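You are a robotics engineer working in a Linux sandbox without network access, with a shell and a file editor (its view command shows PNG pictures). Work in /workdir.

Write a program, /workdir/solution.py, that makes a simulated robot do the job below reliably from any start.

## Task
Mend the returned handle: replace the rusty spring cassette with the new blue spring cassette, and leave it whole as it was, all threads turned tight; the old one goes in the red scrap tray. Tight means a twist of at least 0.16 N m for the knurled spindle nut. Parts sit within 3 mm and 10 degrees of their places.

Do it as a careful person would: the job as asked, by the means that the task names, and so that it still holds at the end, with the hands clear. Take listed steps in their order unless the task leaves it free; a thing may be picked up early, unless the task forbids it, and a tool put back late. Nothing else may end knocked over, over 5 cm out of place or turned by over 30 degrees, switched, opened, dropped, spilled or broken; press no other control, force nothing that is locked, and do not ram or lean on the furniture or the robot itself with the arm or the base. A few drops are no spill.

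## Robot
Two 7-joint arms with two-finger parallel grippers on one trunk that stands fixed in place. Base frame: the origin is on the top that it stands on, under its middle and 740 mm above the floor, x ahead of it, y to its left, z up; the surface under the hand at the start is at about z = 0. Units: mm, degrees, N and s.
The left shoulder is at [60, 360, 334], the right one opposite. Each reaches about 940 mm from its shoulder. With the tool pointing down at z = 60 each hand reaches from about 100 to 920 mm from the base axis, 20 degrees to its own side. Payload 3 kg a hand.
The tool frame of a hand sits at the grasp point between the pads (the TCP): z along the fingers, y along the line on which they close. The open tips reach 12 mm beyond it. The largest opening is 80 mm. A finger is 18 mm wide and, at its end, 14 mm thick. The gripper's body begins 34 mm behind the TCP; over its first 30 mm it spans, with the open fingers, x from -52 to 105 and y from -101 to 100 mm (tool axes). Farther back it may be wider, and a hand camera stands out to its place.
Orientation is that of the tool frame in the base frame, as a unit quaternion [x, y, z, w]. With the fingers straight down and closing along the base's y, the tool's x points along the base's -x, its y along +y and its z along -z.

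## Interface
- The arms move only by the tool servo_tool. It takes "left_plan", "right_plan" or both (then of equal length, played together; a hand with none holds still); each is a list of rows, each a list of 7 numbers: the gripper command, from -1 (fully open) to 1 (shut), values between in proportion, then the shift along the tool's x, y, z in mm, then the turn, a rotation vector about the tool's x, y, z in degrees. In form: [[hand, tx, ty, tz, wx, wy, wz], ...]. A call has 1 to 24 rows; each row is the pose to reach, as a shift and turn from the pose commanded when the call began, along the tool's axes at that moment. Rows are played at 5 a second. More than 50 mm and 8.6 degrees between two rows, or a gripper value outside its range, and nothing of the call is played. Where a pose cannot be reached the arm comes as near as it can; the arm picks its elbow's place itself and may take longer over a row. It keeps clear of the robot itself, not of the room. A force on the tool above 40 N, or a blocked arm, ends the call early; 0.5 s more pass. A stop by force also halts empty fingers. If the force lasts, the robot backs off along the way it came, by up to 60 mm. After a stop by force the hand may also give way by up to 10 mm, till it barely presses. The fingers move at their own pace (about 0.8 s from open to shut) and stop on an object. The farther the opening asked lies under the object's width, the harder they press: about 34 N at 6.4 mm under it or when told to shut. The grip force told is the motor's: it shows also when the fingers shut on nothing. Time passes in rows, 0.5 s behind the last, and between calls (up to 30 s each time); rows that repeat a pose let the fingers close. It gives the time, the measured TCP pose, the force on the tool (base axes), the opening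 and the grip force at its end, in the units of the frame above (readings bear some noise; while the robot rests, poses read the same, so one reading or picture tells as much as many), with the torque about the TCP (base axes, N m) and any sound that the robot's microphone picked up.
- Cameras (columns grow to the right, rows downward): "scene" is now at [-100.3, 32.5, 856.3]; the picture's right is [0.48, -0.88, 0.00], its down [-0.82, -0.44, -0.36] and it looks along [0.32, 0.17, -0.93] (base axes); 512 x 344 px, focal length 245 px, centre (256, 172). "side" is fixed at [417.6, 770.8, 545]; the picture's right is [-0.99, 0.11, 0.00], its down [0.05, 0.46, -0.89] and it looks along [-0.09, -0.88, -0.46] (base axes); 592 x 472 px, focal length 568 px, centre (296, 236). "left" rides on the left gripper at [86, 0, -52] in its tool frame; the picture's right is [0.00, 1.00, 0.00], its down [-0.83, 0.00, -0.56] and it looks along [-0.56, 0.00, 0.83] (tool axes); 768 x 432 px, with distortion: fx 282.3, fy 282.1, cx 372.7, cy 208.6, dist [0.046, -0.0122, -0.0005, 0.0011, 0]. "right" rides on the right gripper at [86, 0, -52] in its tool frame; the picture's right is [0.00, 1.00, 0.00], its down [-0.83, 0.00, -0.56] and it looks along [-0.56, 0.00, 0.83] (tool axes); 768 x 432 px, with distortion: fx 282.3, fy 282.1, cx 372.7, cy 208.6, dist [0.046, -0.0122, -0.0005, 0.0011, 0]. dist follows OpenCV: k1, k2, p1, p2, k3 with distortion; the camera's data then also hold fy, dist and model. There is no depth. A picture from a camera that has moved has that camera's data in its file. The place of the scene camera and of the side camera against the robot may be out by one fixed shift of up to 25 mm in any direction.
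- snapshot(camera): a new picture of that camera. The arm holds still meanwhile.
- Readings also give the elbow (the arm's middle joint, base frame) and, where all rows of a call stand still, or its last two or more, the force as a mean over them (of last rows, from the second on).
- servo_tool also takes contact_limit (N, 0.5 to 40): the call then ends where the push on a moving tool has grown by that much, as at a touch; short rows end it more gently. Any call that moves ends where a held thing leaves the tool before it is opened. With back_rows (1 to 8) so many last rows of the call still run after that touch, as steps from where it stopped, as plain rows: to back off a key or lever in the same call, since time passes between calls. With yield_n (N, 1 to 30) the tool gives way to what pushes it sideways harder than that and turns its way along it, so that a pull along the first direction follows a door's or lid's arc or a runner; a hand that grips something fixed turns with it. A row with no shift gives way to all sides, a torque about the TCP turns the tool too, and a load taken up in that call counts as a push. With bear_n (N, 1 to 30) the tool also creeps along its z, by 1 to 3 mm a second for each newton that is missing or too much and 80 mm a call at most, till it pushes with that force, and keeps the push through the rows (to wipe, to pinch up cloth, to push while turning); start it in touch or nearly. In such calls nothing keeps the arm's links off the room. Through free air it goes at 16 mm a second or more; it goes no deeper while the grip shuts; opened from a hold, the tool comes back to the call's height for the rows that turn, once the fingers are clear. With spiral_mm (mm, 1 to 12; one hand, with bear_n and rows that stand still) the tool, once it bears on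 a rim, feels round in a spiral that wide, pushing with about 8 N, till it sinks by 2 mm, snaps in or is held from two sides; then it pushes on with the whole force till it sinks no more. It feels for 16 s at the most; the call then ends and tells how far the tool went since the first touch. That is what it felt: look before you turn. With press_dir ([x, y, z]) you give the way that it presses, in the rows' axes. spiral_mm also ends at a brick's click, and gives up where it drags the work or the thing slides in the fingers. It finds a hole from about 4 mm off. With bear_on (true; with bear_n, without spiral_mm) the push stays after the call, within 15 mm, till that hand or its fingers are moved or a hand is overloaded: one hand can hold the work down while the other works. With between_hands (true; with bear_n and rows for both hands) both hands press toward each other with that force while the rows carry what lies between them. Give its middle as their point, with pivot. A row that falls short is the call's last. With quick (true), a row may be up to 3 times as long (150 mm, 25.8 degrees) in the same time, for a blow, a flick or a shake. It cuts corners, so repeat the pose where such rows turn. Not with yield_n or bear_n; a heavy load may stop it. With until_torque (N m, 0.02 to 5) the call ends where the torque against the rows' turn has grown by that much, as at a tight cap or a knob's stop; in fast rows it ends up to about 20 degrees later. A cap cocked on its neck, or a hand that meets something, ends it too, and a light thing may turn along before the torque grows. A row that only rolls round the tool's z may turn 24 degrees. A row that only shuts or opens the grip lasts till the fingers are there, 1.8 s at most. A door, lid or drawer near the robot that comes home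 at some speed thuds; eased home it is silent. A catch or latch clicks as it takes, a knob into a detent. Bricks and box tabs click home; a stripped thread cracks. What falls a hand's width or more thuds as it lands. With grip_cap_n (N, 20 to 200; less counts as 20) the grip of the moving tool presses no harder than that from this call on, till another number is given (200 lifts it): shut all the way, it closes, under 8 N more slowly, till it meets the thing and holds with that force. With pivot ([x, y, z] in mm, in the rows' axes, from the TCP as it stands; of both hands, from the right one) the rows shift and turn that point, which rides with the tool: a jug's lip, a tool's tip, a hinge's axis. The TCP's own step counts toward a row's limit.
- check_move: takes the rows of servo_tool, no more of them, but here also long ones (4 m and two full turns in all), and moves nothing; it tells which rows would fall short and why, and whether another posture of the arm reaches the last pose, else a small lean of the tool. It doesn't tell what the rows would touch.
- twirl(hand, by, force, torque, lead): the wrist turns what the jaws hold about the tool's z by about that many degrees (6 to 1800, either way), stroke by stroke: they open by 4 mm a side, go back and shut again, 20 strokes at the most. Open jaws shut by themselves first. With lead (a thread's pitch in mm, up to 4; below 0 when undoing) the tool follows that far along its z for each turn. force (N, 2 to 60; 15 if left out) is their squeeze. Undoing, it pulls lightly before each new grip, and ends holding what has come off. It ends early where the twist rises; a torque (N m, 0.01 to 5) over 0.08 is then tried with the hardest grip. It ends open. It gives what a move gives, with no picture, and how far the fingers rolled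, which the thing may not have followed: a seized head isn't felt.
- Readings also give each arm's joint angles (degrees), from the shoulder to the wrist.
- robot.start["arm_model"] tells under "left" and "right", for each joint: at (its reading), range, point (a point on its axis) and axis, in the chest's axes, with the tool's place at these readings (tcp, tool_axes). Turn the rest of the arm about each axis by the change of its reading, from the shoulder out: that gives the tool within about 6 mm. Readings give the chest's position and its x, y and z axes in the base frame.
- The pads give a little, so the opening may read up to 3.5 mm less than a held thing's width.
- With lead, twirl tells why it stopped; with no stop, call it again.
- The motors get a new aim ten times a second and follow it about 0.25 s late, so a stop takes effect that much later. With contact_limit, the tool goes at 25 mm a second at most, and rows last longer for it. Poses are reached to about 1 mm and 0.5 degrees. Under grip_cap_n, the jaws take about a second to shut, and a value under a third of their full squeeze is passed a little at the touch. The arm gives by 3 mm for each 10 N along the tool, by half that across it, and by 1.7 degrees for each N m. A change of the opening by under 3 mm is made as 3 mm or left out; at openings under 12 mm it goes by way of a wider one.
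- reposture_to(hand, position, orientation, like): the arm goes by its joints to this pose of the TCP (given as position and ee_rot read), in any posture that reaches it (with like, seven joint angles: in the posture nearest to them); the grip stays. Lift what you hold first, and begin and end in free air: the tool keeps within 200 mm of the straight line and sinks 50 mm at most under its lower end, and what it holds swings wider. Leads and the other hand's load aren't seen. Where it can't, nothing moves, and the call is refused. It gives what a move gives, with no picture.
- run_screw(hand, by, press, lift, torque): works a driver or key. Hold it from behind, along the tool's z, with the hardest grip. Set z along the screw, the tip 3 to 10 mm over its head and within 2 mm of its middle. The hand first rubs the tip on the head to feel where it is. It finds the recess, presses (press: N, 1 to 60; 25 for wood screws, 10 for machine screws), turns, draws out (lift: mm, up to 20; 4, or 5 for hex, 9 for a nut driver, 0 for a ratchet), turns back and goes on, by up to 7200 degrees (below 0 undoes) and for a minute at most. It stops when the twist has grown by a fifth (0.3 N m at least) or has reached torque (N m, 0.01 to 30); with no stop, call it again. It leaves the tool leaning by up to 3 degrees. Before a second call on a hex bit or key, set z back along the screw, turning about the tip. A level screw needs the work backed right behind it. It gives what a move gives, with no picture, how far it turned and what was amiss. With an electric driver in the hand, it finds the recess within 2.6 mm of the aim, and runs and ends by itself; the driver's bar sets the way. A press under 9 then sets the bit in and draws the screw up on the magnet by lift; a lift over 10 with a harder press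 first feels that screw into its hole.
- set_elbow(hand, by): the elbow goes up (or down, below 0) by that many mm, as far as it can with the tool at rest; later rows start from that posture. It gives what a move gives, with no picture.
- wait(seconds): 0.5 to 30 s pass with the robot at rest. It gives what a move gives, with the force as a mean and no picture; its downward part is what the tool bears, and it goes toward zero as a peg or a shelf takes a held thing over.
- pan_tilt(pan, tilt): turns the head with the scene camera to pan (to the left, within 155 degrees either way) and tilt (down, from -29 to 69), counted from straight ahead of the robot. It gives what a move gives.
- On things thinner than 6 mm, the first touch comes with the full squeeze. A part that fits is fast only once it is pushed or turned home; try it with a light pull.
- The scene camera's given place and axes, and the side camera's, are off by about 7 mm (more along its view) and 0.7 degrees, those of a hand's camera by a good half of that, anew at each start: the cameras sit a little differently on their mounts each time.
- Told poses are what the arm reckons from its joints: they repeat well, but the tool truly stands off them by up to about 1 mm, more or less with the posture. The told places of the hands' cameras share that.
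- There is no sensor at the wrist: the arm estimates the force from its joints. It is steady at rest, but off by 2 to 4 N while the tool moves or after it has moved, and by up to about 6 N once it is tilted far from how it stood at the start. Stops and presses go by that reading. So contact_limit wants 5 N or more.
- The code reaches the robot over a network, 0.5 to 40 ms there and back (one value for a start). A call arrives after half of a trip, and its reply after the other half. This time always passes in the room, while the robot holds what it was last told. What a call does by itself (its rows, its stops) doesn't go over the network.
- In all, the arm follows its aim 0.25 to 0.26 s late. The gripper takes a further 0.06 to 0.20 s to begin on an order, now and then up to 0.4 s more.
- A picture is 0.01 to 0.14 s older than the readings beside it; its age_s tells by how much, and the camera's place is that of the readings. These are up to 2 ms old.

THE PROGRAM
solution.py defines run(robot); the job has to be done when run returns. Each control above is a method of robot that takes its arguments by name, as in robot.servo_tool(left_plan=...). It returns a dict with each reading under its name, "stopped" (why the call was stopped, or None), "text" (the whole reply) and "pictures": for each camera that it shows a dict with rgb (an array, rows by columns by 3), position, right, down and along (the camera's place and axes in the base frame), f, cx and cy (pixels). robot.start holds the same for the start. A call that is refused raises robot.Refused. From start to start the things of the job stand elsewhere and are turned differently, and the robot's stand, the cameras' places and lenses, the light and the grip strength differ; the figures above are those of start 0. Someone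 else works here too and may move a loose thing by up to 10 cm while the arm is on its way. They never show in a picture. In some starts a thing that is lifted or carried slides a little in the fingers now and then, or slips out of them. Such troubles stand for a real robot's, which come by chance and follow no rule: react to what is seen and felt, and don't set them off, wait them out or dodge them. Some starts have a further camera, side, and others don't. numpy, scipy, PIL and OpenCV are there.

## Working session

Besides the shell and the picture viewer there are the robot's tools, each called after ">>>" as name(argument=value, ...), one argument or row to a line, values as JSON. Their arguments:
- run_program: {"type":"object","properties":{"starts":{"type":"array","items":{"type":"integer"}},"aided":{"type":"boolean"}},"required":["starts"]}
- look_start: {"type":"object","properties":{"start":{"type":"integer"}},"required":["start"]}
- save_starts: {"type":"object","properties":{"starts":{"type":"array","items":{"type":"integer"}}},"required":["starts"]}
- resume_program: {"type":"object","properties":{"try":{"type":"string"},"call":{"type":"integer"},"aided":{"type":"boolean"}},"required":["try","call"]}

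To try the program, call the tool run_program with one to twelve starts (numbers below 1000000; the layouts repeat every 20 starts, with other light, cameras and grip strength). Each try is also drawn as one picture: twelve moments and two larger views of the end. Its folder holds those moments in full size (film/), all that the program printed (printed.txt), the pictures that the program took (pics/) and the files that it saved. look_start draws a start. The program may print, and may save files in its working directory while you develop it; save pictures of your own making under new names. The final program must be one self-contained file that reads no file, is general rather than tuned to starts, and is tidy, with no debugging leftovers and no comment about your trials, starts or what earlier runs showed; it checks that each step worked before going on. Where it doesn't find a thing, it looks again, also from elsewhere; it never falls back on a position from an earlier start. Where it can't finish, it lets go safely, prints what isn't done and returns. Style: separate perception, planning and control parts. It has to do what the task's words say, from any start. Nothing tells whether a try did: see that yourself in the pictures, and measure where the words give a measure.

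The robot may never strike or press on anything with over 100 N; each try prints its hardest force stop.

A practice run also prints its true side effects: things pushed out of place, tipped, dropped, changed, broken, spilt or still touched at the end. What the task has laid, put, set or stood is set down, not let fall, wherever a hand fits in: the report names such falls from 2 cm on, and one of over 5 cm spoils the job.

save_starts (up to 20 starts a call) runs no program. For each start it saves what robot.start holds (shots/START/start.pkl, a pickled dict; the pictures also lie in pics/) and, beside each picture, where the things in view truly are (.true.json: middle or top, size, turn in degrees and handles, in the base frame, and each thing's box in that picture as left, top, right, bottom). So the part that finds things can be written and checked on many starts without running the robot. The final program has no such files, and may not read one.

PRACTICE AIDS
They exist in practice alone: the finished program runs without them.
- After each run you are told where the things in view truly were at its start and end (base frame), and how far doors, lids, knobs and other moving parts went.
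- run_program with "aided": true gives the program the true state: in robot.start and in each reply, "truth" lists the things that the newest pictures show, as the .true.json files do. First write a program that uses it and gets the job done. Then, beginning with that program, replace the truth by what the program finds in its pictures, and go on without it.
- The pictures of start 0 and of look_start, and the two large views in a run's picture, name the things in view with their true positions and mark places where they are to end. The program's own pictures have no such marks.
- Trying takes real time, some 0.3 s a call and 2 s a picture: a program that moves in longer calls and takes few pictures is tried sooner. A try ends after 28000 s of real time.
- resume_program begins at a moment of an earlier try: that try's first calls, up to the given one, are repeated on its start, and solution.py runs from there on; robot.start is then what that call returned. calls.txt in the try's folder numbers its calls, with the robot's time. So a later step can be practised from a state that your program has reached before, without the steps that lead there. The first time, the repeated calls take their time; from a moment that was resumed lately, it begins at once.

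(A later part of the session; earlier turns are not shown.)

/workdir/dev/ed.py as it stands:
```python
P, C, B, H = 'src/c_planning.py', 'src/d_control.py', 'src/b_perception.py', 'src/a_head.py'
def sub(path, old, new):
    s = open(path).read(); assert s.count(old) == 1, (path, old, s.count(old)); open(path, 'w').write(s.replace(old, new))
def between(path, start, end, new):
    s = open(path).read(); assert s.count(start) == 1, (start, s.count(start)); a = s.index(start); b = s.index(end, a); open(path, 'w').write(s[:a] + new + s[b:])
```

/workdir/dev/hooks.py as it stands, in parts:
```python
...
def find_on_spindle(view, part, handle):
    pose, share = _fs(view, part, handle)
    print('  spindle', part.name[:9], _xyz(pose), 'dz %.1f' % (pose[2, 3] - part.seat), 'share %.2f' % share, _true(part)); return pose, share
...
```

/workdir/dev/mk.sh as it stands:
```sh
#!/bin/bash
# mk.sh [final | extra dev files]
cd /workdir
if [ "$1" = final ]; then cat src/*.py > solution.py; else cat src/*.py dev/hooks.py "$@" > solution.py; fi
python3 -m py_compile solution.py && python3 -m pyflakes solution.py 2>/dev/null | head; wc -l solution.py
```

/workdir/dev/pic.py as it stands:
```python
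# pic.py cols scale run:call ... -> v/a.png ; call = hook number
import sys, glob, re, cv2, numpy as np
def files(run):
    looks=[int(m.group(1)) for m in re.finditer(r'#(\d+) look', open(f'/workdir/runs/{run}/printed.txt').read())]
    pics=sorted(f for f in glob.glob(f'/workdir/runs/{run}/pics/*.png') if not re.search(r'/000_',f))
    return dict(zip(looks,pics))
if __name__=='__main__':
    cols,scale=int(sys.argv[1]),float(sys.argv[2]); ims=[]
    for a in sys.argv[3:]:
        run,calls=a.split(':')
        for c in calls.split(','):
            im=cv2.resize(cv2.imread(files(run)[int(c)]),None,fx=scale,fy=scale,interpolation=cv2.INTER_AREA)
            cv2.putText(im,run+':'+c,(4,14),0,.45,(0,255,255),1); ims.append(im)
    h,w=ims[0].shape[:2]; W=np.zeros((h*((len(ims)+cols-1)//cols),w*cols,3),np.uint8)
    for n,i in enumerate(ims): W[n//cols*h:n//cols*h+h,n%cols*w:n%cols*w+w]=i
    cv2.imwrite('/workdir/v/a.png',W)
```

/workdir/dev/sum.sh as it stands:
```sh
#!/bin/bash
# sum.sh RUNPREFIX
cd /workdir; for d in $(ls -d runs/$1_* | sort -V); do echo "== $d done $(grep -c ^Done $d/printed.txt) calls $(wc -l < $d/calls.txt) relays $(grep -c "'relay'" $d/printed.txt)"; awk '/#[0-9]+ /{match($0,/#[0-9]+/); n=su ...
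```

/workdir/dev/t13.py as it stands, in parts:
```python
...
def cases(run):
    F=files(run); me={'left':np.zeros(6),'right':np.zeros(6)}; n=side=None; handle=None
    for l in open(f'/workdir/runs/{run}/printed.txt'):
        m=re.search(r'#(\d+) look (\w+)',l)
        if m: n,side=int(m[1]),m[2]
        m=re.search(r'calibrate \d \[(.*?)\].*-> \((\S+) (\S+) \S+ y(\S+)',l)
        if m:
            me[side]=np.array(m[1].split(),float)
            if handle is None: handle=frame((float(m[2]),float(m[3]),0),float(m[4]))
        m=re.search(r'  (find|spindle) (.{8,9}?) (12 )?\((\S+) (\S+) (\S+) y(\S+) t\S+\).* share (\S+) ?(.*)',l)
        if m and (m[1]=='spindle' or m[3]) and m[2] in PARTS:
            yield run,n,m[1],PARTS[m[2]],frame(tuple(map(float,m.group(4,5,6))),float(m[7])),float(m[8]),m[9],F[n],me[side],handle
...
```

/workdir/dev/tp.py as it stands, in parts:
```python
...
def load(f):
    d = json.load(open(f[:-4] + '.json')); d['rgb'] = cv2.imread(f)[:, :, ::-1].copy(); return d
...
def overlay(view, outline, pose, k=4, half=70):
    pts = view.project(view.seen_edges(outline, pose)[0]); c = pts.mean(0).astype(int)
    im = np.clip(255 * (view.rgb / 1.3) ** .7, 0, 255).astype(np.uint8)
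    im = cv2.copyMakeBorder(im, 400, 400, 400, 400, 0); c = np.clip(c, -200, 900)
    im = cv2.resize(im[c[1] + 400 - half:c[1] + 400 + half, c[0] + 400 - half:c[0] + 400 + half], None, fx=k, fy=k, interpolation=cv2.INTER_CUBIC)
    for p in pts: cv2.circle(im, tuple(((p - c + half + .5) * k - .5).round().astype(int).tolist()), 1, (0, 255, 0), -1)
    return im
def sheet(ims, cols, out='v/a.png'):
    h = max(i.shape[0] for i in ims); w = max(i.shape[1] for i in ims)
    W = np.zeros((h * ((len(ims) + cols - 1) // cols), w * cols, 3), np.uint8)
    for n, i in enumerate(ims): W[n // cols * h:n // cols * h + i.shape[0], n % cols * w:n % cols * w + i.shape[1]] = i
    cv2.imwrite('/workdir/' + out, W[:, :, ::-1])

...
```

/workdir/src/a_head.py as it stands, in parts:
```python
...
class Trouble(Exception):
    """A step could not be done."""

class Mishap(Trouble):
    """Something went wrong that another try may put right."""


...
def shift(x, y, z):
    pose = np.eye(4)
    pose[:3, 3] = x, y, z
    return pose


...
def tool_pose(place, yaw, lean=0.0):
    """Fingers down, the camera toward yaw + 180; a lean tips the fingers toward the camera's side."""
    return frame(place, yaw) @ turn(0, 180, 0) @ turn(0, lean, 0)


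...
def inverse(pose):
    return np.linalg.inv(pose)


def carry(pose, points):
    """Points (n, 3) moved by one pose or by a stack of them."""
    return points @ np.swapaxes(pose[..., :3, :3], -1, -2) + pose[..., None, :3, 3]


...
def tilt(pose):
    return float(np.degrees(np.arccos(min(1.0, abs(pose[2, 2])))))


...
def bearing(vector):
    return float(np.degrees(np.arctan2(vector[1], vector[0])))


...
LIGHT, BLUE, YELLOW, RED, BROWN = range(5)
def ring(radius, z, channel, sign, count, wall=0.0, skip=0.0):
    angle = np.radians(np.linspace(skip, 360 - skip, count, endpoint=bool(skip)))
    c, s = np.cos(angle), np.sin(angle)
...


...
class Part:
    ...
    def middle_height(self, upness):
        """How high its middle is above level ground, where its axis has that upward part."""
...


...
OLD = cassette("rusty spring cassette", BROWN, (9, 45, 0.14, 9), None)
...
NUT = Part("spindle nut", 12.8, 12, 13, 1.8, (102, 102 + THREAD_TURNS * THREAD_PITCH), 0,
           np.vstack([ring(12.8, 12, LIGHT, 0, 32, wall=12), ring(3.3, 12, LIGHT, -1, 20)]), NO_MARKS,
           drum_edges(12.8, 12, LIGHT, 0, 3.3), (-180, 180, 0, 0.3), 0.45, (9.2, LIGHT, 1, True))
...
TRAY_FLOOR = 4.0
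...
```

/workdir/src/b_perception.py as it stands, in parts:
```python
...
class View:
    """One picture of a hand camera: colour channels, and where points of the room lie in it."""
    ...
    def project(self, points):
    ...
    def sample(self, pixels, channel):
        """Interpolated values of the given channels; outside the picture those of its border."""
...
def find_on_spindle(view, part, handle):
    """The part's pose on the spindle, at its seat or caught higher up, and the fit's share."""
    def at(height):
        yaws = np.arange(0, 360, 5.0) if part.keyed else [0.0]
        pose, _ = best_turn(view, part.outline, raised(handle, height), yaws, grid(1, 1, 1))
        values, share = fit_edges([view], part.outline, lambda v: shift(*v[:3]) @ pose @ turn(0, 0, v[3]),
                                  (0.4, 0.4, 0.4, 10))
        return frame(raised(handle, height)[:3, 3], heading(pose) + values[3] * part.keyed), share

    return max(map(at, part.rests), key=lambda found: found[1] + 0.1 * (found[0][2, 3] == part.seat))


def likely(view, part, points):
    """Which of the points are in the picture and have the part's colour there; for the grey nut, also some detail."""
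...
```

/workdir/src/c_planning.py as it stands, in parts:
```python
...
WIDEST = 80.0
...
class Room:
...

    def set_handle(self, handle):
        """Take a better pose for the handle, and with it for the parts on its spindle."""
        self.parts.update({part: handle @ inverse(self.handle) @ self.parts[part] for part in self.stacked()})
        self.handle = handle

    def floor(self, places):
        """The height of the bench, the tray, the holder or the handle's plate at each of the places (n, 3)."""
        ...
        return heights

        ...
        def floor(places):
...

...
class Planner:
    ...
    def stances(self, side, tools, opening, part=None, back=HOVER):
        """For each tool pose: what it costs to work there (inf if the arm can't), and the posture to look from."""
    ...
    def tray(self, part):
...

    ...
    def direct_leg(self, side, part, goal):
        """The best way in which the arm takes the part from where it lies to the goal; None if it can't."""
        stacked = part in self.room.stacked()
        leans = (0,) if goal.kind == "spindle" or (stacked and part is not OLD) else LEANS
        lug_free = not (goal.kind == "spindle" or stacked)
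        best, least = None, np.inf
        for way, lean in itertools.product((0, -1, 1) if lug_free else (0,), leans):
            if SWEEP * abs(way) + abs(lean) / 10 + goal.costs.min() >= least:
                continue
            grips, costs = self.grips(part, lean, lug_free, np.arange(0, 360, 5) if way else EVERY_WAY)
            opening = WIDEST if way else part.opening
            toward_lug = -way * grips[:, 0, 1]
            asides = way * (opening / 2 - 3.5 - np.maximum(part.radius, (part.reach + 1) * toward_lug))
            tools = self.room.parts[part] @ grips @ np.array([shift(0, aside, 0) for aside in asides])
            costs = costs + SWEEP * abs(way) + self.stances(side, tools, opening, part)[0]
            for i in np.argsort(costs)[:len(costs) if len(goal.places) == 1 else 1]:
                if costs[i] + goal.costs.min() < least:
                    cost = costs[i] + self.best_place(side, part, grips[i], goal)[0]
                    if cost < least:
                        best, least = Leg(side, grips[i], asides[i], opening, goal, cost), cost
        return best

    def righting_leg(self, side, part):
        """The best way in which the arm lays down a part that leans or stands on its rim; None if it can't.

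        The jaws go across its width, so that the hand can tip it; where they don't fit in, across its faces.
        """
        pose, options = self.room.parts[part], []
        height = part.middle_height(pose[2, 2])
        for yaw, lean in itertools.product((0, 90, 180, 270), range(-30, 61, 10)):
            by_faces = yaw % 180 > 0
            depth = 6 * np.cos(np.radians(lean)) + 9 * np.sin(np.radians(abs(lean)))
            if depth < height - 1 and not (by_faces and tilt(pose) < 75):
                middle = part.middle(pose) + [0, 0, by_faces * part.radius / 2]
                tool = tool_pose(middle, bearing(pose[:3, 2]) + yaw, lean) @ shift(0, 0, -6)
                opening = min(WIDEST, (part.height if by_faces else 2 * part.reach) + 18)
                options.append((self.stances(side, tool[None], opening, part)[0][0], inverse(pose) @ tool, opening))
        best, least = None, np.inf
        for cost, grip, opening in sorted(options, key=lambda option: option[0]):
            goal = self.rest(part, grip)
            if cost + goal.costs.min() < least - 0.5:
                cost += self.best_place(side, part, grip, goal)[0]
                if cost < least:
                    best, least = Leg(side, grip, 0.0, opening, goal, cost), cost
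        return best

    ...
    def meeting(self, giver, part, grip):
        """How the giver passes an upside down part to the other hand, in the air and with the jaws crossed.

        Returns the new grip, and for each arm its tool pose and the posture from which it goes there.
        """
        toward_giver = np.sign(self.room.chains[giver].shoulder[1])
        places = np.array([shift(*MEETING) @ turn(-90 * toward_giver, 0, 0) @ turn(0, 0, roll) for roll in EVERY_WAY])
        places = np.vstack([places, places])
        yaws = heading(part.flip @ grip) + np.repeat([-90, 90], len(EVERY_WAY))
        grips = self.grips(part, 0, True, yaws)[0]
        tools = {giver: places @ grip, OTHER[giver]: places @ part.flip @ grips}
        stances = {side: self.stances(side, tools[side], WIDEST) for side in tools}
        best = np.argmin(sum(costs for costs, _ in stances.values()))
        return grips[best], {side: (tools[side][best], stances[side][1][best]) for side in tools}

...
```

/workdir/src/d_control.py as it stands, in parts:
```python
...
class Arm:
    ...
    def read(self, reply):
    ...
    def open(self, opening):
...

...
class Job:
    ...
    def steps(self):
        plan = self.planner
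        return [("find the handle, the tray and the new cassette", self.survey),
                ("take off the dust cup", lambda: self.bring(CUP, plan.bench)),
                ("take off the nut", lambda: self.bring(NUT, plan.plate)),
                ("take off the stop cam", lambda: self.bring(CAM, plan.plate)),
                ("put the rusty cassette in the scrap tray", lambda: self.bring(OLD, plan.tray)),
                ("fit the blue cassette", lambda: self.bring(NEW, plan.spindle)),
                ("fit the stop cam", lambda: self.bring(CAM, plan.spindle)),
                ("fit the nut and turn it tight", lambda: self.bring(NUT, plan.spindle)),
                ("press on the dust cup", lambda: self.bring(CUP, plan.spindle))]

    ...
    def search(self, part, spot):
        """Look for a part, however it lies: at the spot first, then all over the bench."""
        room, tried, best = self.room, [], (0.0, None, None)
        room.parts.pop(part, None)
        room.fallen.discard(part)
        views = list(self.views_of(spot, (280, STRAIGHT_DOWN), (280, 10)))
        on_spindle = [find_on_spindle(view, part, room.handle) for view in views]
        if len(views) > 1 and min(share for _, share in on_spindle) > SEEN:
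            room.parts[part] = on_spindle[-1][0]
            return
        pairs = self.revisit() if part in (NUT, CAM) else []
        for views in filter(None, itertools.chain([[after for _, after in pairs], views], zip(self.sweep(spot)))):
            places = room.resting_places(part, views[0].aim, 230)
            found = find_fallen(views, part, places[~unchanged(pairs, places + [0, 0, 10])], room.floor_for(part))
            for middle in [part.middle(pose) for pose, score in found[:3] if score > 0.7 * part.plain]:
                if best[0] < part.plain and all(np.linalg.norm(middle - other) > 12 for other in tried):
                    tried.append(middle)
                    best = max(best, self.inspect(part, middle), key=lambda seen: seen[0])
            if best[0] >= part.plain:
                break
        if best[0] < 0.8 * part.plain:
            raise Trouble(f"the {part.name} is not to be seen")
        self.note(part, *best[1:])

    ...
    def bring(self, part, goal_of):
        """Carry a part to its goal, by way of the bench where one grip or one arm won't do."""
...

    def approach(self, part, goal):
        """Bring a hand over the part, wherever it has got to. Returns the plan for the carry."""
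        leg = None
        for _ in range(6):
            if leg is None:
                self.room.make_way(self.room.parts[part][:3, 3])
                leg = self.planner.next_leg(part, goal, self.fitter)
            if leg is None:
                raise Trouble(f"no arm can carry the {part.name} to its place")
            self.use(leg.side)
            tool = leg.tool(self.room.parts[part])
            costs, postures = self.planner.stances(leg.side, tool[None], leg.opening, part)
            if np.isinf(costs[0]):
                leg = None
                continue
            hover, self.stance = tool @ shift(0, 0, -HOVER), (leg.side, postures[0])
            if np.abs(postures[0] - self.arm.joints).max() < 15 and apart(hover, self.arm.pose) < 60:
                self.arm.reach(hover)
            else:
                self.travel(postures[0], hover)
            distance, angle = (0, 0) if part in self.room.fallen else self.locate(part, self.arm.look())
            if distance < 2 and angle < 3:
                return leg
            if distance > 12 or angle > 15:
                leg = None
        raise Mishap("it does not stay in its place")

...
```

```bash
cd /workdir; cat > dev/t27.py <<'EOF'
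import sys; sys.path.insert(0,'/workdir/dev')
exec(open('/workdir/dev/t13.py').read().split("if __name__")[0])
rows={}
for run in sorted(r.split('/')[-1] for a in sys.argv[1:] for r in glob.glob('/workdir/runs/'+a+'*')):
    seen=0
    for run,n,kind,part,pose,share,true,f,me,handle in cases(run):
        m=re.search(r'TRUE \[(\S+), (\S+), (\S+)\]',true)
        if kind!='spindle' or share<0.4 or not m: continue
        t=np.array(m.groups(),float); ok=np.linalg.norm(t[:2]-pose[:2,3])<3
        if not ok:
            seen+=1
            if seen>8: continue
        v=View(load(f),me)
        pts=carry(pose,ring(0.65*part.radius,part.height,0,0,12)[:,:3])
        px=v.project(pts).round().astype(int); r,g,b=v.rgb[px[:,1].clip(0,431),px[:,0].clip(0,767)].T
        hue,sat=np.degrees(np.arctan2(g-b,r-g)),np.hypot(g-b,r-g)/((r+g+b)/3+.1)
        lo,hi,a,bb=part.tint
        rows.setdefault((part.name,ok),[]).append((np.median(sat),np.mean((lo<=hue)&(hue<=hi)&(a<=sat)&(sat<=bb)),likely(v,part,pts).mean(),share))
for k,v in sorted(rows.items()):
    v=np.array(v); print(k,len(v)); print(np.percentile(v,[0,5,50,95,100],axis=0).T.round(2))
EOF
cat dev/tp.py | head -20; dev/mk.sh final; python3 dev/t27.py 024 026 031 033
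```

```text
import sys, json, glob, time
exec(open('/workdir/src/a_head.py').read() + open('/workdir/src/b_perception.py').read() + open('/workdir/src/c_planning.py').read())
np.set_printoptions(suppress=True, linewidth=200, precision=2)
def load(f):
    d = json.load(open(f[:-4] + '.json')); d['rgb'] = cv2.imread(f)[:, :, ::-1].copy(); return d
def xyz(p): return None if p is None else np.r_[p[:3, 3], heading(p)].round(2)
def overlay(view, outline, pose, k=4, half=70):
    pts = view.project(view.seen_edges(outline, pose)[0]); c = pts.mean(0).astype(int)
    im = np.clip(255 * (view.rgb / 1.3) ** .7, 0, 255).astype(np.uint8)
    im = cv2.copyMakeBorder(im, 400, 400, 400, 400, 0); c = np.clip(c, -200, 900)
    im = cv2.resize(im[c[1] + 400 - half:c[1] + 400 + half, c[0] + 400 - half:c[0] + 400 + half], None, fx=k, fy=k, interpolation=cv2.INTER_CUBIC)
    for p in pts: cv2.circle(im, tuple(((p - c + half + .5) * k - .5).round().astype(int).tolist()), 1, (0, 255, 0), -1)
    return im
def sheet(ims, cols, out='v/a.png'):
    h = max(i.shape[0] for i in ims); w = max(i.shape[1] for i in ims)
    W = np.zeros((h * ((len(ims) + cols - 1) // cols), w * cols, 3), np.uint8)
    for n, i in enumerate(ims): W[n // cols * h:n // cols * h + i.shape[0], n % cols * w:n % cols * w + i.shape[1]] = i
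    cv2.imwrite('/workdir/' + out, W[:, :, ::-1])

import pickle
1802 solution.pyTraceback (most recent call last):
  File "/workdir/dev/t27.py", line 6, in <module>
    for run,n,kind,part,pose,share,true,f,me,handle in cases(run):
                                                       ~~~~~^^^^^
  File "<string>", line 16, in cases
KeyError: 33
```

```bash
cd /workdir; sed -i "s/if m and (m\[1\]=='spindle' or m\[3\]) and m\[2\] in PARTS:/if m and (m[1]=='spindle' or m[3]) and m[2] in PARTS and n in F:/" dev/t13.py; python3 dev/t27.py 024 026 031 033
```

```text
('blue spring cassette', np.True_) 1
[[0.04 0.04 0.04 0.04 0.04]
 [0.   0.   0.   0.   0.  ]
 [0.   0.   0.   0.   0.  ]
 [0.89 0.89 0.89 0.89 0.89]]
('dust cup', np.True_) 36
[[0.03 0.05 0.09 0.11 0.11]
 [0.   0.77 1.   1.   1.  ]
 [0.   0.75 1.   1.   1.  ]
 [0.47 0.56 0.74 0.86 0.94]]
('rusty spring cassette', np.True_) 9
[[0.06 0.15 0.39 0.45 0.46]
 [0.   0.33 0.83 0.97 1.  ]
 [0.   0.37 1.   1.   1.  ]
 [0.73 0.74 0.83 0.96 0.97]]
('spindle nut', np.False_) 13
[[0.01 0.01 0.21 0.63 0.64]
 [0.25 0.25 0.58 1.   1.  ]
 [0.   0.   0.25 0.67 0.67]
 [0.42 0.42 0.46 0.69 0.71]]
('spindle nut', np.True_) 36
[[0.03 0.04 0.06 0.08 0.31]
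 [0.5  1.   1.   1.   1.  ]
 [0.5  1.   1.   1.   1.  ]
 [0.4  0.5  0.81 1.   1.  ]]
('stop cam', np.False_) 17
[[0.02 0.02 0.64 0.69 0.69]
 [0.   0.   0.92 1.   1.  ]
 [0.   0.   1.   1.   1.  ]
 [0.41 0.41 0.64 0.78 0.95]]
```

```bash
cd /workdir; grep -n "spindle stop" runs/033_start*/printed.txt runs/031_start*/printed.txt | awk '{for(i=1;i<=NF;i++) if($i=="share" && $(i+1)>0.4) print}' | cut -c1-150 | head -30
```

```text
runs/033_start0/printed.txt:283:  spindle stop cam (199.8 -70.1 93.0 y90.2 t0.0) dz 0.0 share 0.68 TRUE [200.0, -66.0, 97.0] y-90.0 t0
runs/033_start0/printed.txt:298:  spindle stop cam (199.8 -70.1 93.0 y-95.5 t0.0) dz 0.0 share 0.41 TRUE [203.0, -115.0, 86.0] y-92.0 t6
runs/033_start0/printed.txt:299:  spindle stop cam (199.8 -70.1 93.0 y-70.8 t0.0) dz 0.0 share 0.41 TRUE [203.0, -115.0, 86.0] y-92.0 t6
runs/033_start0/printed.txt:1058:  spindle stop cam (199.8 -70.1 93.0 y89.3 t0.0) dz 0.0 share 0.74 TRUE [200.0, -65.0, 98.0] y-91.0 t0
runs/033_start10/printed.txt:265:  spindle stop cam (199.9 -20.6 93.0 y89.1 t0.0) dz 0.0 share 0.65 TRUE [200.0, -15.0, 98.0] y-90.0 t0
runs/033_start10/printed.txt:281:  spindle stop cam (199.9 -20.6 93.0 y-73.1 t0.0) dz 0.0 share 0.41 TRUE [215.0, -51.0, 87.0] y-114.0 t10
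runs/033_start17/printed.txt:315:  spindle stop cam (249.9 -20.1 93.0 y90.8 t0.0) dz 0.0 share 0.62 TRUE [250.0, -15.0, 98.0] y-89.0 t0
runs/033_start17/printed.txt:330:  spindle stop cam (249.9 -20.1 93.0 y-95.0 t0.0) dz 0.0 share 0.45 TRUE [251.0, -69.0, 86.0] y-91.0 t5
runs/033_start3/printed.txt:220:  spindle stop cam (299.9 -70.2 93.0 y89.8 t0.0) dz 0.0 share 0.65 TRUE [300.0, -66.0, 98.0] y-90.0 t0
runs/033_start3/printed.txt:236:  spindle stop cam (299.9 -70.2 93.0 y-73.8 t0.0) dz 0.0 share 0.41 TRUE [299.0, -107.0, 92.0] y-91.0 t25
runs/033_start7/printed.txt:324:  spindle stop cam (300.0 -20.0 93.0 y90.6 t0.0) dz 0.0 share 0.66 TRUE [300.0, -16.0, 98.0] y-90.0 t0
```

```bash
cd /workdir; cat > dev/t27.py <<'EOF'
import sys; sys.path.insert(0,'/workdir/dev')
exec(open('/workdir/dev/t13.py').read().split("if __name__")[0])
rows={}
for run in sorted(r.split('/')[-1] for a in sys.argv[1:] for r in glob.glob('/workdir/runs/'+a+'*')):
    seen=0
    for run,n,kind,part,pose,share,true,f,me,handle in cases(run):
        m=re.search(r'TRUE \[(\S+), (\S+), (\S+)\]',true)
        if kind!='spindle' or share<0.4 or not m or part is not NUT: continue
        t=np.array(m.groups(),float); ok=np.linalg.norm(t[:2]-pose[:2,3])<3
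        if not ok:
            seen+=1
            if seen>8: continue
        v=View(load(f),me)
        pts=carry(pose,ring(8,0,0,0,12)[:,:3]); px=v.project(pts)
        y=v.sample(px,YELLOW)/(v.sample(px,LIGHT)**2+0.1)
        print(run[4:],n,int(ok),'%.2f'%share,'%.2f'%np.median(y),'%.2f'%likely(v,part,pts).mean(),end=' | ')
EOF
python3 dev/t27.py 026 031 033
```

```text
start1 62 1 0.92 0.05 1.00 | start1 91 0 0.44 0.58 0.33 | start1 99 0 0.46 0.70 0.25 | start1 107 0 0.63 0.68 0.25 | start1 114 0 0.42 0.68 0.25 | start11 49 1 0.92 0.03 1.00 | start13 56 1 0.50 0.06 1.00 | start16 64 1 0.96 0.01 1.00 | start19 48 1 0.88 0.02 1.00 | start3 55 1 0.92 -0.03 1.00 | start3 71 1 0.90 -0.09 1.00 | start3 74 1 0.75 -0.03 1.00 | start3 76 1 0.65 -0.03 1.00 | start8 71 1 0.87 -0.03 1.00 | start1 40 1 0.83 0.05 1.00 | start10 48 1 0.88 -0.03 1.00 | start13 47 1 0.40 0.05 1.00 | start13 52 1 1.00 0.06 1.00 | start13 52 1 0.71 0.06 1.00 | start13 54 1 0.48 0.05 1.00 | start13 59 1 1.00 0.06 1.00 | start13 59 1 0.69 0.06 1.00 | start13 61 1 0.54 0.06 1.00 | start14 35 1 0.52 0.02 1.00 | start16 36 1 0.92 0.00 1.00 | start2 47 1 0.81 0.01 1.00 | start4 39 1 0.75 -0.00 1.00 | start6 41 1 0.60 0.02 1.00 | start8 43 1 0.87 -0.03 1.00 | start9 41 1 0.52 -0.01 1.00 | start0 186 1 0.85 0.78 0.00 | start0 203 0 0.63 0.02 0.00 | start0 203 0 0.42 0.02 0.00 | start0 872 0 0.67 0.01 0.00 | start0 872 0 0.54 0.01 0.00 | start0 874 0 0.52 0.05 0.00 | start0 884 0 0.69 -0.08 1.00 | start0 884 0 0.63 -0.08 1.00 | start0 886 0 0.40 0.03 1.00 | start10 63 1 0.90 -0.03 1.00 | start10 80 0 0.44 0.67 0.00 | start14 55 1 0.94 0.02 1.00 | start14 73 0 0.71 0.71 0.00 | start14 73 0 0.44 0.71 0.00 | start17 160 1 0.77 0.06 1.00 | start17 177 0 0.42 0.55 0.42 | start3 136 1 0.62 -0.03 1.00 | start3 153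 1 1.00 -0.05 1.00 | start3 153 1 0.52 -0.04 1.00 | start3 155 1 0.73 -0.03 1.00 | start3 157 1 0.71 -0.03 1.00 | start7 130 1 0.81 0.05 1.00 | start7 147 0 0.48 0.75 0.00 | 
```

```bash
cd /workdir; sed -i "s|pics=sorted(f for f in glob.glob(f'/workdir/runs/{run}/pics/\*.png') if not re.search(r'/000_',f))|pics=sorted((f for f in glob.glob(f'/workdir/runs/{run}/pics/*.png') if not re.search(r'/000_',f)), key=lambda f:int(f.split('/')[-1].split('_')[0]))|" dev/pic.py; cat > dev/t28.py <<'EOF'
import sys; sys.path.insert(0,'/workdir/dev')
exec(open('/workdir/dev/t13.py').read().split("if __name__")[0])
ims=[]
for run in sorted(r.split('/')[-1] for a in sys.argv[1:] for r in glob.glob('/workdir/runs/'+a+'*')):
    for run,n,kind,part,pose,share,true,f,me,handle in cases(run):
        m=re.search(r'TRUE \[(\S+), (\S+), (\S+)\]',true)
        if kind!='spindle' or not m or part is not NUT: continue
        t=np.array(m.groups(),float); ok=np.linalg.norm(t[:2]-pose[:2,3])<3
        if not ok or share>0.65: continue
        v=View(load(f),me); p2,s2=find_on_spindle(v,part,handle)
        print(run[4:],n,'%.2f %.2f z%.0f true z%.0f'%(share,s2,p2[2,3],t[2]-6),end=' | ')
        im=overlay(v,part.outline,p2,3,45); cv2.putText(im,'%s:%d %.2f'%(run[4:],n,s2),(3,12),0,.4,(255,255,0),1); ims.append(im)
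sheet(ims[:10],5)
EOF
python3 dev/t28.py 026 031 033
```

```text
start13 56 0.50 0.90 z102 true z102 | start3 76 0.65 0.67 z108 true z108 | start13 47 0.40 0.40 z102 true z102 | start13 54 0.48 0.46 z102 true z102 | start13 61 0.54 0.52 z102 true z102 | start14 35 0.52 0.52 z102 true z102 | start6 41 0.60 0.60 z102 true z102 | start9 41 0.52 0.50 z102 true z102 | start3 136 0.62 0.56 z102 true z102 | start3 153 0.52 0.52 z102 true z108 | 
```

View /workdir/v/a.png

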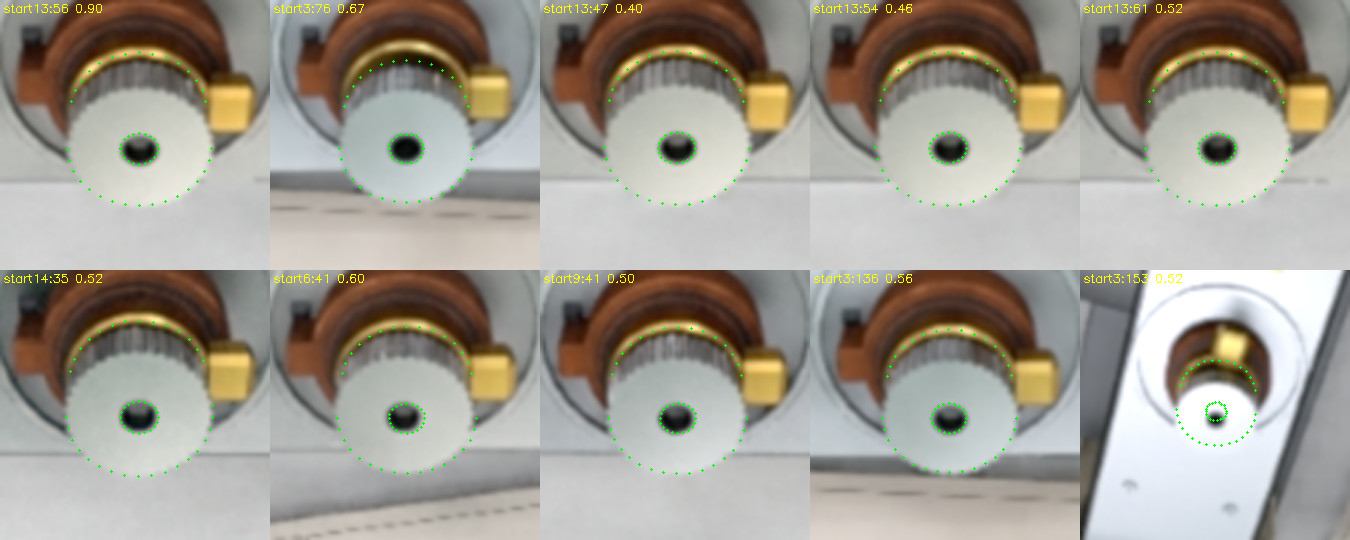

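```bash
cd /workdir; cp -r src bak/src_033; python3 - <<'EOF'
exec(open('dev/ed.py').read())
sub(B, '''    """The part's pose on the spindle, at its seat or caught higher up, and the fit's share."""
''', '''    """The part's pose on the spindle, at its seat or caught higher up, and the fit's share.

    The nut's rim is faint and as wide as the cam under it, so half of its share is that it hides the cam's brass.
    """
''')
sub(B, '''    return max(map(at, part.rests), key=lambda found: found[1] + 0.1 * (found[0][2, 3] == part.seat))
''', '''    pose, share = max(map(at, part.rests), key=lambda found: found[1] + 0.1 * (found[0][2, 3] == part.seat))
    if part is NUT:
        share = (share + likely(view, NUT, carry(pose, ring(8, 0, LIGHT, 0, 12)[:, :3])).mean()) / 2
    return pose, share
''')
sub(C, 'if best[0] < 0.8 * part.plain:', 'if best[0] < 0.7 * part.plain:')
between(P, '''        pose, options = self.room.parts[part], []''', '''        best, least = None, np.inf
        for cost, grip, opening in sorted''', '''        pose, options = self.room.parts[part], []
        height = part.middle_height(pose[2, 2])
        yaws = range(0, 360, 90 if tilt(pose) > 35 else 30)
        for yaw, lean, play in itertools.product(yaws, range(-30, 61, 10), (18, 8)):
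            by_faces = yaw % 180 == 90 and tilt(pose) > 35
            depth = 6 * np.cos(np.radians(lean)) + 9 * np.sin(np.radians(abs(lean)))
            if depth < height - 1 and not (by_faces and tilt(pose) < 75):
                middle = part.middle(pose) + [0, 0, by_faces * part.radius / 2]
                tool = tool_pose(middle, bearing(pose[:3, 2]) + yaw, lean) @ shift(0, 0, -6)
                opening = min(WIDEST, (part.height if by_faces else 2 * part.reach) + play)
                cost = self.stances(side, tool[None], opening, part)[0][0] + 2 * (play < 10) + (yaw % 180 > 0)
                options.append((cost, inverse(pose) @ tool, opening))
''')
sub(P, '''        best = np.argmin(sum(costs for costs, _ in stances.values()))
''', '''        costs = sum(costs for costs, _ in stances.values())
        best = costs.argmin()
        if np.isinf(costs[best]):
            raise Trouble(f"the hands can't meet to turn the {part.name} over")
''')
sub(P, '''    def set_handle(self, handle):''', '''    def in_tray(self, part):
        return part in self.parts and self.floor(part.middle(self.parts[part])[None])[0] == TRAY_FLOOR

    def set_handle(self, handle):''')
sub(H, '''class Mishap(Trouble):''', '''class OutOfReach(Trouble):
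    """No hand can get at a part where it lies."""


class Mishap(Trouble):''')
sub(C, '''raise Trouble(f"no arm can carry the {part.name} to its place")''', '''raise OutOfReach(f"no arm can carry the {part.name} to its place")''')
sub(C, '''("put the rusty cassette in the scrap tray", lambda: self.bring(OLD, plan.tray)),''', '''("put the rusty cassette in the scrap tray", self.scrap),''')
sub(C, '''    def approach(self, part, goal):''', '''    def scrap(self):
        """Put the rusty cassette in the tray. If it has slipped in where no hand fits, it may stay so."""
        try:
            self.bring(OLD, self.planner.tray)
        except OutOfReach:
            if not self.room.in_tray(OLD):
                raise

    def approach(self, part, goal):''')
EOF
dev/mk.sh; python3 dev/t27.py 033_start0 | cut -c1-600
```

```text
1933 solution.py
start0 186 1 0.85 0.05 1.00 | start0 203 0 0.63 0.72 0.00 | start0 203 0 0.42 0.72 0.00 | start0 872 0 0.67 0.64 0.00 | start0 872 0 0.54 0.64 0.00 | start0 874 0 0.52 0.78 0.00 | start0 884 0 0.69 0.77 0.00 | start0 884 0 0.63 0.77 0.00 | start0 886 0 0.40 0.77 0.00 | 
```

>>> run_program(
  starts=[21,22,23,24,27,28,31,33,36,39],
  aided=true,
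)

```text
start 21: the program ran to its end; ended at 628 s after 169 calls; force stops 0; side effects: none; picture: runs/034_start21/film.png
truly, at the start (base frame, mm): blue spring cassette middle [358.0, -275.0, 7.0], turned -49.0 degrees; dust cup middle [300.0, -20.0, 100.0], turned -90.0 degrees; red scrap tray top [290.0, 260.0, 4.0], turned -90.0 degrees; handle leaflet middle [539.0, 37.0, 133.0], turned -80.0 degrees; returns carton middle [620.0, 410.0, 65.0], turned -88.0 degrees; foam block middle [870.0, 340.0, 130.0]; test bin middle [620.0, -500.0, 38.0], turned -93.0 degrees; foam block middle [970.0, 340.0, 130.0]; open lock box middle [1000.0, 20.0, 155.0], turned 90.0 degrees
truly, at the end (base frame, mm): blue spring cassette middle [300.0, -23.0, 87.0], turned -91.0 degrees; dust cup middle [300.0, -20.0, 100.0], turned -76.0 degrees; rusty spring cassette middle [303.0, 259.0, 11.0], turned -3.0 degrees; red scrap tray top [290.0, 260.0, 4.0], turned -90.0 degrees
...............................................................................................................................................................................................................................................................................................................................................................................................................................................................................................................................................................................................................................................................................................................................................................................................................................................................................................................................................................................................................................................................................................................................................................................................................................................................................................................................................................................................................................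....................................................................................................................................................................................................................................................................................................................................................................................................................................................................................................................................................................................................................................................................................................................................................................................................................................................................................................................................................................................................................................................................................................................................................................

start 22: the program ran to its end; ended at 887 s after 322 calls; force stops 0; side effects: none; picture: runs/034_start22/film.png
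truly, at the start (base frame, mm): blue spring cassette middle [183.0, -262.0, 7.0], turned -34.0 degrees; dust cup middle [250.0, -20.0, 100.0], turned -90.0 degrees; red scrap tray top [240.0, 260.0, 4.0], turned -90.0 degrees; returns carton middle [570.0, 410.0, 65.0], turned -88.0 degrees; foam block middle [820.0, 340.0, 130.0]; handle leaflet middle [439.0, -103.0, 133.0], turned -100.0 degrees; test bin middle [570.0, -500.0, 38.0], turned -93.0 degrees; foam block middle [920.0, 340.0, 130.0]
truly, at the end (base frame, mm): blue spring cassette middle [250.0, -22.0, 87.0], turned -90.0 degrees; dust cup middle [250.0, -20.0, 100.0], turned -59.0 degrees; rusty spring cassette middle [252.0, 262.0, 11.0], turned 90.0 degrees; red scrap tray top [240.0, 260.0, 4.0], turned -90.0 degrees
....................................................................................................................................................................................................................................................................................................................................................................................................................................................................................................................................................................................................................................................................................................................................................................................................................................................................................................................................................................................................................................................................................................................................................................................................................................................................................................................................................................................................................................................................................................................................................................................................................................................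...............................................................................................................................................................................................................................................................................................................................................................................................................................................................................................................................................................................................................................................................................................................................................................................................................................................................................................................................................

start 23: the program ran to its end; ended at 641 s after 191 calls; force stops 0; side effects: none; picture: runs/034_start23/film.png
truly, at the start (base frame, mm): blue spring cassette middle [182.0, -86.0, 7.0], turned -166.0 degrees; dust cup middle [300.0, -70.0, 100.0], turned -90.0 degrees; red scrap tray top [290.0, 210.0, 4.0], turned -90.0 degrees; handle leaflet middle [487.0, -124.0, 133.0], turned -93.0 degrees; returns carton middle [620.0, 360.0, 65.0], turned -88.0 degrees; red scrap tray middle [290.0, 210.0, 13.0], turned -90.0 degrees
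truly, at the end (base frame, mm): blue spring cassette middle [300.0, -73.0, 87.0], turned -90.0 degrees; dust cup middle [300.0, -70.0, 100.0], turned -75.0 degrees; rusty spring cassette middle [311.0, 209.0, 11.0], turned -2.0 degrees; red scrap tray top [290.0, 210.0, 4.0], turned -90.0 degrees
..................................................................................................................................................................................................................................................................................................................................................................................................................................................................................................................................................................................................................................................................................................................................................................................................................................................................................................................................................................................................................................................................................................................................................................................................................................................................................................................................................................................................................................................................................................................................................................................................................................................................................................................................................................................................................................................................................................................................................................................................................................................................................................................................................................................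.................................................................................................................................................................................................................................................................................................................................................................................................................

start 24: the program ran to its end; ended at 992 s after 413 calls; force stops 0; side effects: none; picture: runs/034_start24/film.png
truly, at the start (base frame, mm): blue spring cassette middle [351.0, -225.0, 7.0], turned 161.0 degrees; dust cup middle [300.0, -20.0, 100.0], turned -90.0 degrees; red scrap tray top [290.0, 260.0, 4.0], turned -90.0 degrees; handle leaflet middle [537.0, -37.0, 133.0], turned -91.0 degrees; returns carton middle [620.0, 410.0, 65.0], turned -88.0 degrees; red scrap tray middle [290.0, 260.0, 13.0], turned -90.0 degrees; foam block middle [870.0, 340.0, 130.0]; test bin middle [620.0, -500.0, 38.0], turned -93.0 degrees
truly, at the end (base frame, mm): blue spring cassette middle [300.0, -23.0, 87.0], turned -90.0 degrees; dust cup middle [300.0, -20.0, 100.0], turned -109.0 degrees; rusty spring cassette middle [303.0, 254.0, 11.0], turned 2.0 degrees; red scrap tray top [290.0, 260.0, 4.0], turned -90.0 degrees
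................................................................................................................................................................................................................................................................................................................................................................................................................................................................................................................................................................................................................................................................................................................................................................................................................................................................................................................................................................................................................................................................................................................................................................................................................................................................................................................................................................................................................................................................................................................................................................................................................................................................................................................................................................................................................................................................................................................................................................................................................................................................................................................................................................................................................................................................................................................................................................................................................................................................................................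...................................................................................................

start 27: the program ran to its end; ended at 713 s after 242 calls; force stops 0; side effects: none; picture: runs/034_start27/film.png
truly, at the start (base frame, mm): blue spring cassette middle [293.0, -276.0, 7.0], turned -120.0 degrees; dust cup middle [300.0, -20.0, 100.0], turned -90.0 degrees; red scrap tray top [290.0, 260.0, 4.0], turned -90.0 degrees; returns carton middle [620.0, 410.0, 65.0], turned -88.0 degrees; foam block middle [870.0, 340.0, 130.0]; handle leaflet middle [520.0, 1.0, 133.0], turned -94.0 degrees
truly, at the end (base frame, mm): blue spring cassette middle [300.0, -22.0, 87.0], turned -91.0 degrees; dust cup middle [300.0, -20.0, 100.0], turned -75.0 degrees; rusty spring cassette middle [309.0, 254.0, 11.0], turned -1.0 degrees; red scrap tray top [290.0, 260.0, 4.0], turned -90.0 degrees
............................................................................................................................................................................................................................................................................................................................................................................................................................................................................................................................................................................................................................................................................................................................................................................................................................................................................................................................................................................................................................................................................................................................................................................................................................................................................................................................................................................................................................................................................................................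.......................................................................................................................................................................................................................................................................................................................................................................................................................................................................................................................................................................................................................................................................................................................................................................................................................................................................................................................................................................................................................................................................................

start 28: the program ran to its end; ended at 1061 s after 453 calls; force stops 0; side effects: none; picture: runs/034_start28/film.png
truly, at the start (base frame, mm): blue spring cassette middle [362.0, -179.0, 7.0], turned 12.0 degrees; dust cup middle [250.0, -70.0, 100.0], turned -90.0 degrees; red scrap tray top [240.0, 210.0, 4.0], turned -90.0 degrees; foam block middle [820.0, 290.0, 130.0]; foam block middle [920.0, 290.0, 130.0]; handle leaflet middle [561.0, -152.0, 133.0], turned -89.0 degrees; returns carton middle [570.0, 360.0, 65.0], turned -88.0 degrees; open lock box middle [950.0, -30.0, 155.0], turned 90.0 degrees; test bin middle [570.0, -550.0, 38.0], turned -93.0 degrees; foam block middle [1020.0, 290.0, 130.0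]
truly, at the end (base frame, mm): blue spring cassette middle [250.0, -73.0, 87.0], turned -89.0 degrees; dust cup middle [250.0, -70.0, 100.0], turned -169.0 degrees; rusty spring cassette middle [253.0, 212.0, 11.0], turned -174.0 degrees; red scrap tray top [241.0, 206.0, 4.0], turned -88.0 degrees; test bin middle [570.0, -550.0, 38.0], turned -93.0 degrees
................................................................................................................................................................................................................................................................................................................................................................................................................................................................................................................................................................................................................................................................................................................................................................................................................................................................................................................................................................................................................................................................................................................................................................................................................................................................................................................................................................................................................................................................................................................................................................................................................................................................................................................................................................................................................................................................................................................................................................................................................................................................................................................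...................................................................................................................................................................................................................................................................................................................................................................................................................................................................................

start 31: the program ran to its end; ended at 609 s after 168 calls; force stops 0; side effects: none; picture: runs/034_start31/film.png
truly, at the start (base frame, mm): blue spring cassette middle [364.0, -225.0, 7.0], turned 66.0 degrees; dust cup middle [300.0, -20.0, 100.0], turned -90.0 degrees; red scrap tray top [290.0, 260.0, 4.0], turned -90.0 degrees; handle leaflet middle [554.0, 25.0, 133.0], turned -101.0 degrees; returns carton middle [620.0, 410.0, 65.0], turned -88.0 degrees; red scrap tray middle [290.0, 260.0, 13.0], turned -90.0 degrees; foam block middle [870.0, 340.0, 130.0]
truly, at the end (base frame, mm): blue spring cassette middle [300.0, -23.0, 87.0], turned -92.0 degrees; dust cup middle [300.0, -20.0, 100.0], turned -105.0 degrees; rusty spring cassette middle [308.0, 266.0, 11.0], turned 0.0 degrees; red scrap tray top [290.0, 260.0, 4.0], turned -90.0 degrees; test bin middle [620.0, -500.0, 38.0], turned -93.0 degrees
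................................................................................................................................................................................................................................................................................................................................................................................................................................................................................................................................................................................................................................................................................................................................................................................................................................................................................................................................................................................................................................................................................................................................................................................................................................................................................................................................................................................................................................................................................................................................................................................................................................................................................................................................................................................................................................................................................................................................................................................................................................................................................................................................................................................................................................................................................................................................................................................................................................................................................................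...................................................................................................

start 33: the program ran to its end; ended at 620 s after 177 calls; force stops 0; side effects: none; picture: runs/034_start33/film.png
truly, at the start (base frame, mm): blue spring cassette middle [133.0, -135.0, 7.0], turned -4.0 degrees; dust cup middle [300.0, -120.0, 100.0], turned -90.0 degrees; red scrap tray top [290.0, 160.0, 4.0], turned -90.0 degrees; handle leaflet middle [582.0, -152.0, 133.0], turned -96.0 degrees; test bin middle [620.0, -600.0, 38.0], turned -93.0 degrees; red scrap tray middle [290.0, 160.0, 13.0], turned -90.0 degrees; returns carton middle [620.0, 310.0, 65.0], turned -88.0 degrees
truly, at the end (base frame, mm): blue spring cassette middle [300.0, -123.0, 87.0], turned -89.0 degrees; dust cup middle [300.0, -120.0, 100.0], turned -60.0 degrees; rusty spring cassette middle [300.0, 163.0, 11.0], turned -1.0 degrees; red scrap tray top [290.0, 160.0, 4.0], turned -90.0 degrees
..................................................................................................................................................................................................................................................................................................................................................................................................................................................................................................................................................................................................................................................................................................................................................................................................................................................................................................................................................................................................................................................................................................................................................................................................................................................................................................................................................................................................................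.................................................................................................................................................................................................................................................................................................................................................................................................................................................................................................................................................................................................................................................................................................................................................................................................................................................................................................................................................................................................................................................................................................................................................................................

start 36: the program ran to its end; ended at 111 s after 71 calls; force stops 1, the hardest at 72 N; side effects: none; picture: runs/034_start36/film.png
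truly, at the start (base frame, mm): blue spring cassette middle [348.0, -197.0, 7.0], turned 110.0 degrees; dust cup middle [300.0, 80.0, 100.0], turned -90.0 degrees; red scrap tray top [290.0, 360.0, 4.0], turned -90.0 degrees; handle leaflet middle [494.0, 98.0, 133.0], turned -82.0 degrees; returns carton middle [620.0, 510.0, 65.0], turned -88.0 degrees; red scrap tray middle [290.0, 360.0, 13.0], turned -90.0 degrees; foam block middle [870.0, 440.0, 130.0]
truly, at the end (base frame, mm): blue spring cassette middle [348.0, -197.0, 7.0], turned 110.0 degrees; dust cup middle [300.0, 80.0, 100.0], turned -90.0 degrees; red scrap tray top [290.0, 360.0, 4.0], turned -90.0 degrees; handle leaflet middle [495.0, 83.0, 133.0], turned -82.0 degrees; open lock box middle [1000.0, 120.0, 155.0], turned 90.0 degrees
.................................................................................................................................................................................................................................................................................................................................................................................................................................................................................................................................................................................................................................................................................................................................................................................................................................................................................................................................................................................................................................................................................................................................................................................................................................................................................................................................................................................................................................................................................................................................................................................................................................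..................................................................................................................................................................................................................................................................................................................................................................................................................................................................................................................................................................................................................................................................................................................................................................................................................................................................................................................................................................

start 39: the program ran to its end; ended at 734 s after 241 calls; force stops 0; side effects: none; picture: runs/034_start39/film.png
truly, at the start (base frame, mm): blue spring cassette middle [182.0, -147.0, 7.0], turned 120.0 degrees; dust cup middle [300.0, 30.0, 100.0], turned -90.0 degrees; red scrap tray top [290.0, 310.0, 4.0], turned -90.0 degrees; handle leaflet middle [501.0, -48.0, 133.0], turned -103.0 degrees; returns carton middle [620.0, 460.0, 65.0], turned -88.0 degrees; foam block middle [870.0, 390.0, 130.0]
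truly, at the end (base frame, mm): blue spring cassette middle [300.0, 28.0, 87.0], turned -88.0 degrees; dust cup middle [300.0, 30.0, 100.0], turned -104.0 degrees; rusty spring cassette middle [292.0, 314.0, 11.0], turned -31.0 degrees; red scrap tray top [290.0, 310.0, 4.0], turned -90.0 degrees
..................................................................................................................................................................................................................................................................................................................................................................................................................................................................................................................................................................................................................................................................................................................................................................................................................................................................................................................................................................................................................................................................................................................................................................................................................................................................................................................................................................................................................................................................................................................................................................................................................................................................................................................................................................................................................................................................................................................................................................................................................................................................................................................................................................................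.................................................................................................................................................................................................................................................................................................................................................................................................................
```

```bash
cd /workdir; dev/sum.sh 034 8
```

```text
== runs/034_start21 done 9 calls 169 relays 0
== runs/034_start22 done 9 calls 320 relays 1
   #87 The rusty: the tray has been moved.
   #138    REFUSED reposture_to right [180. 350. 197.] [  72.   30.    8.  106.  -60.   19. -122.] it found no way there; nothing moved
   #141    REFUSED reposture_to right [189. 341. 205.] [  71.   29.    5.  108.  -73.   12. -117.] it found no way there; nothing moved
   #201    #201 look right {'rust': ([325.0, 170.0, 331.0], -90.0, 54)}
== runs/034_start23 done 9 calls 191 relays 1
== runs/034_start24 done 9 calls 413 relays 1
   #63 The stop cam: it has slipped out of the fingers.
   #142 The stop cam: it has slipped out of the fingers.
== runs/034_start27 done 9 calls 242 relays 1
   #96 The blue: the jaws did not close on it.
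   #134 The stop cam: with this grip the arm does not reach its place.
   #137 The stop cam: it has slipped out of the fingers.
== runs/034_start28 done 9 calls 449 relays 1
   #82 The rusty: it has slipped out of the fingers.
   #85    #85 look left {'rust': ([203.0, 161.0, 23.0], -74.0, 90)}
   #87    #87 look left {'rust': ([203.0, 161.0, 23.0], -74.0, 90)}
   #95    #95 look right {'rust': ([203.0, 161.0, 23.0], -74.0, 90)}
   #98    #98 look right {'rust': ([203.0, 161.0, 23.0], -74.0, 90)}
   #101    #101 look right {'rust': ([203.0, 161.0, 23.0], -74.0, 90)}
   #103    #103 look right {'rust': ([203.0, 161.0, 23.0], -74.0, 90)}
   #105    #105 look right {'rust': ([203.0, 161.0, 23.0], -74.0, 90)}
== runs/034_start31 done 9 calls 168 relays 0
== runs/034_start33 done 9 calls 177 relays 0
== runs/034_start36 done 1 calls 71 relays 0
   #23 The dust cup: it is not seen where it should be.
   #68 Stopped: the dust cup is not to be seen. Not done: take off the dust cup; take off the nut; take off the stop cam; put the rusty cassette in the scrap tray; fit th
== runs/034_start39 done 9 calls 241 relays 1
   #61 The stop cam: it has slipped out of the fingers.
   #150 The blue: it has slipped out of the fingers.
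```

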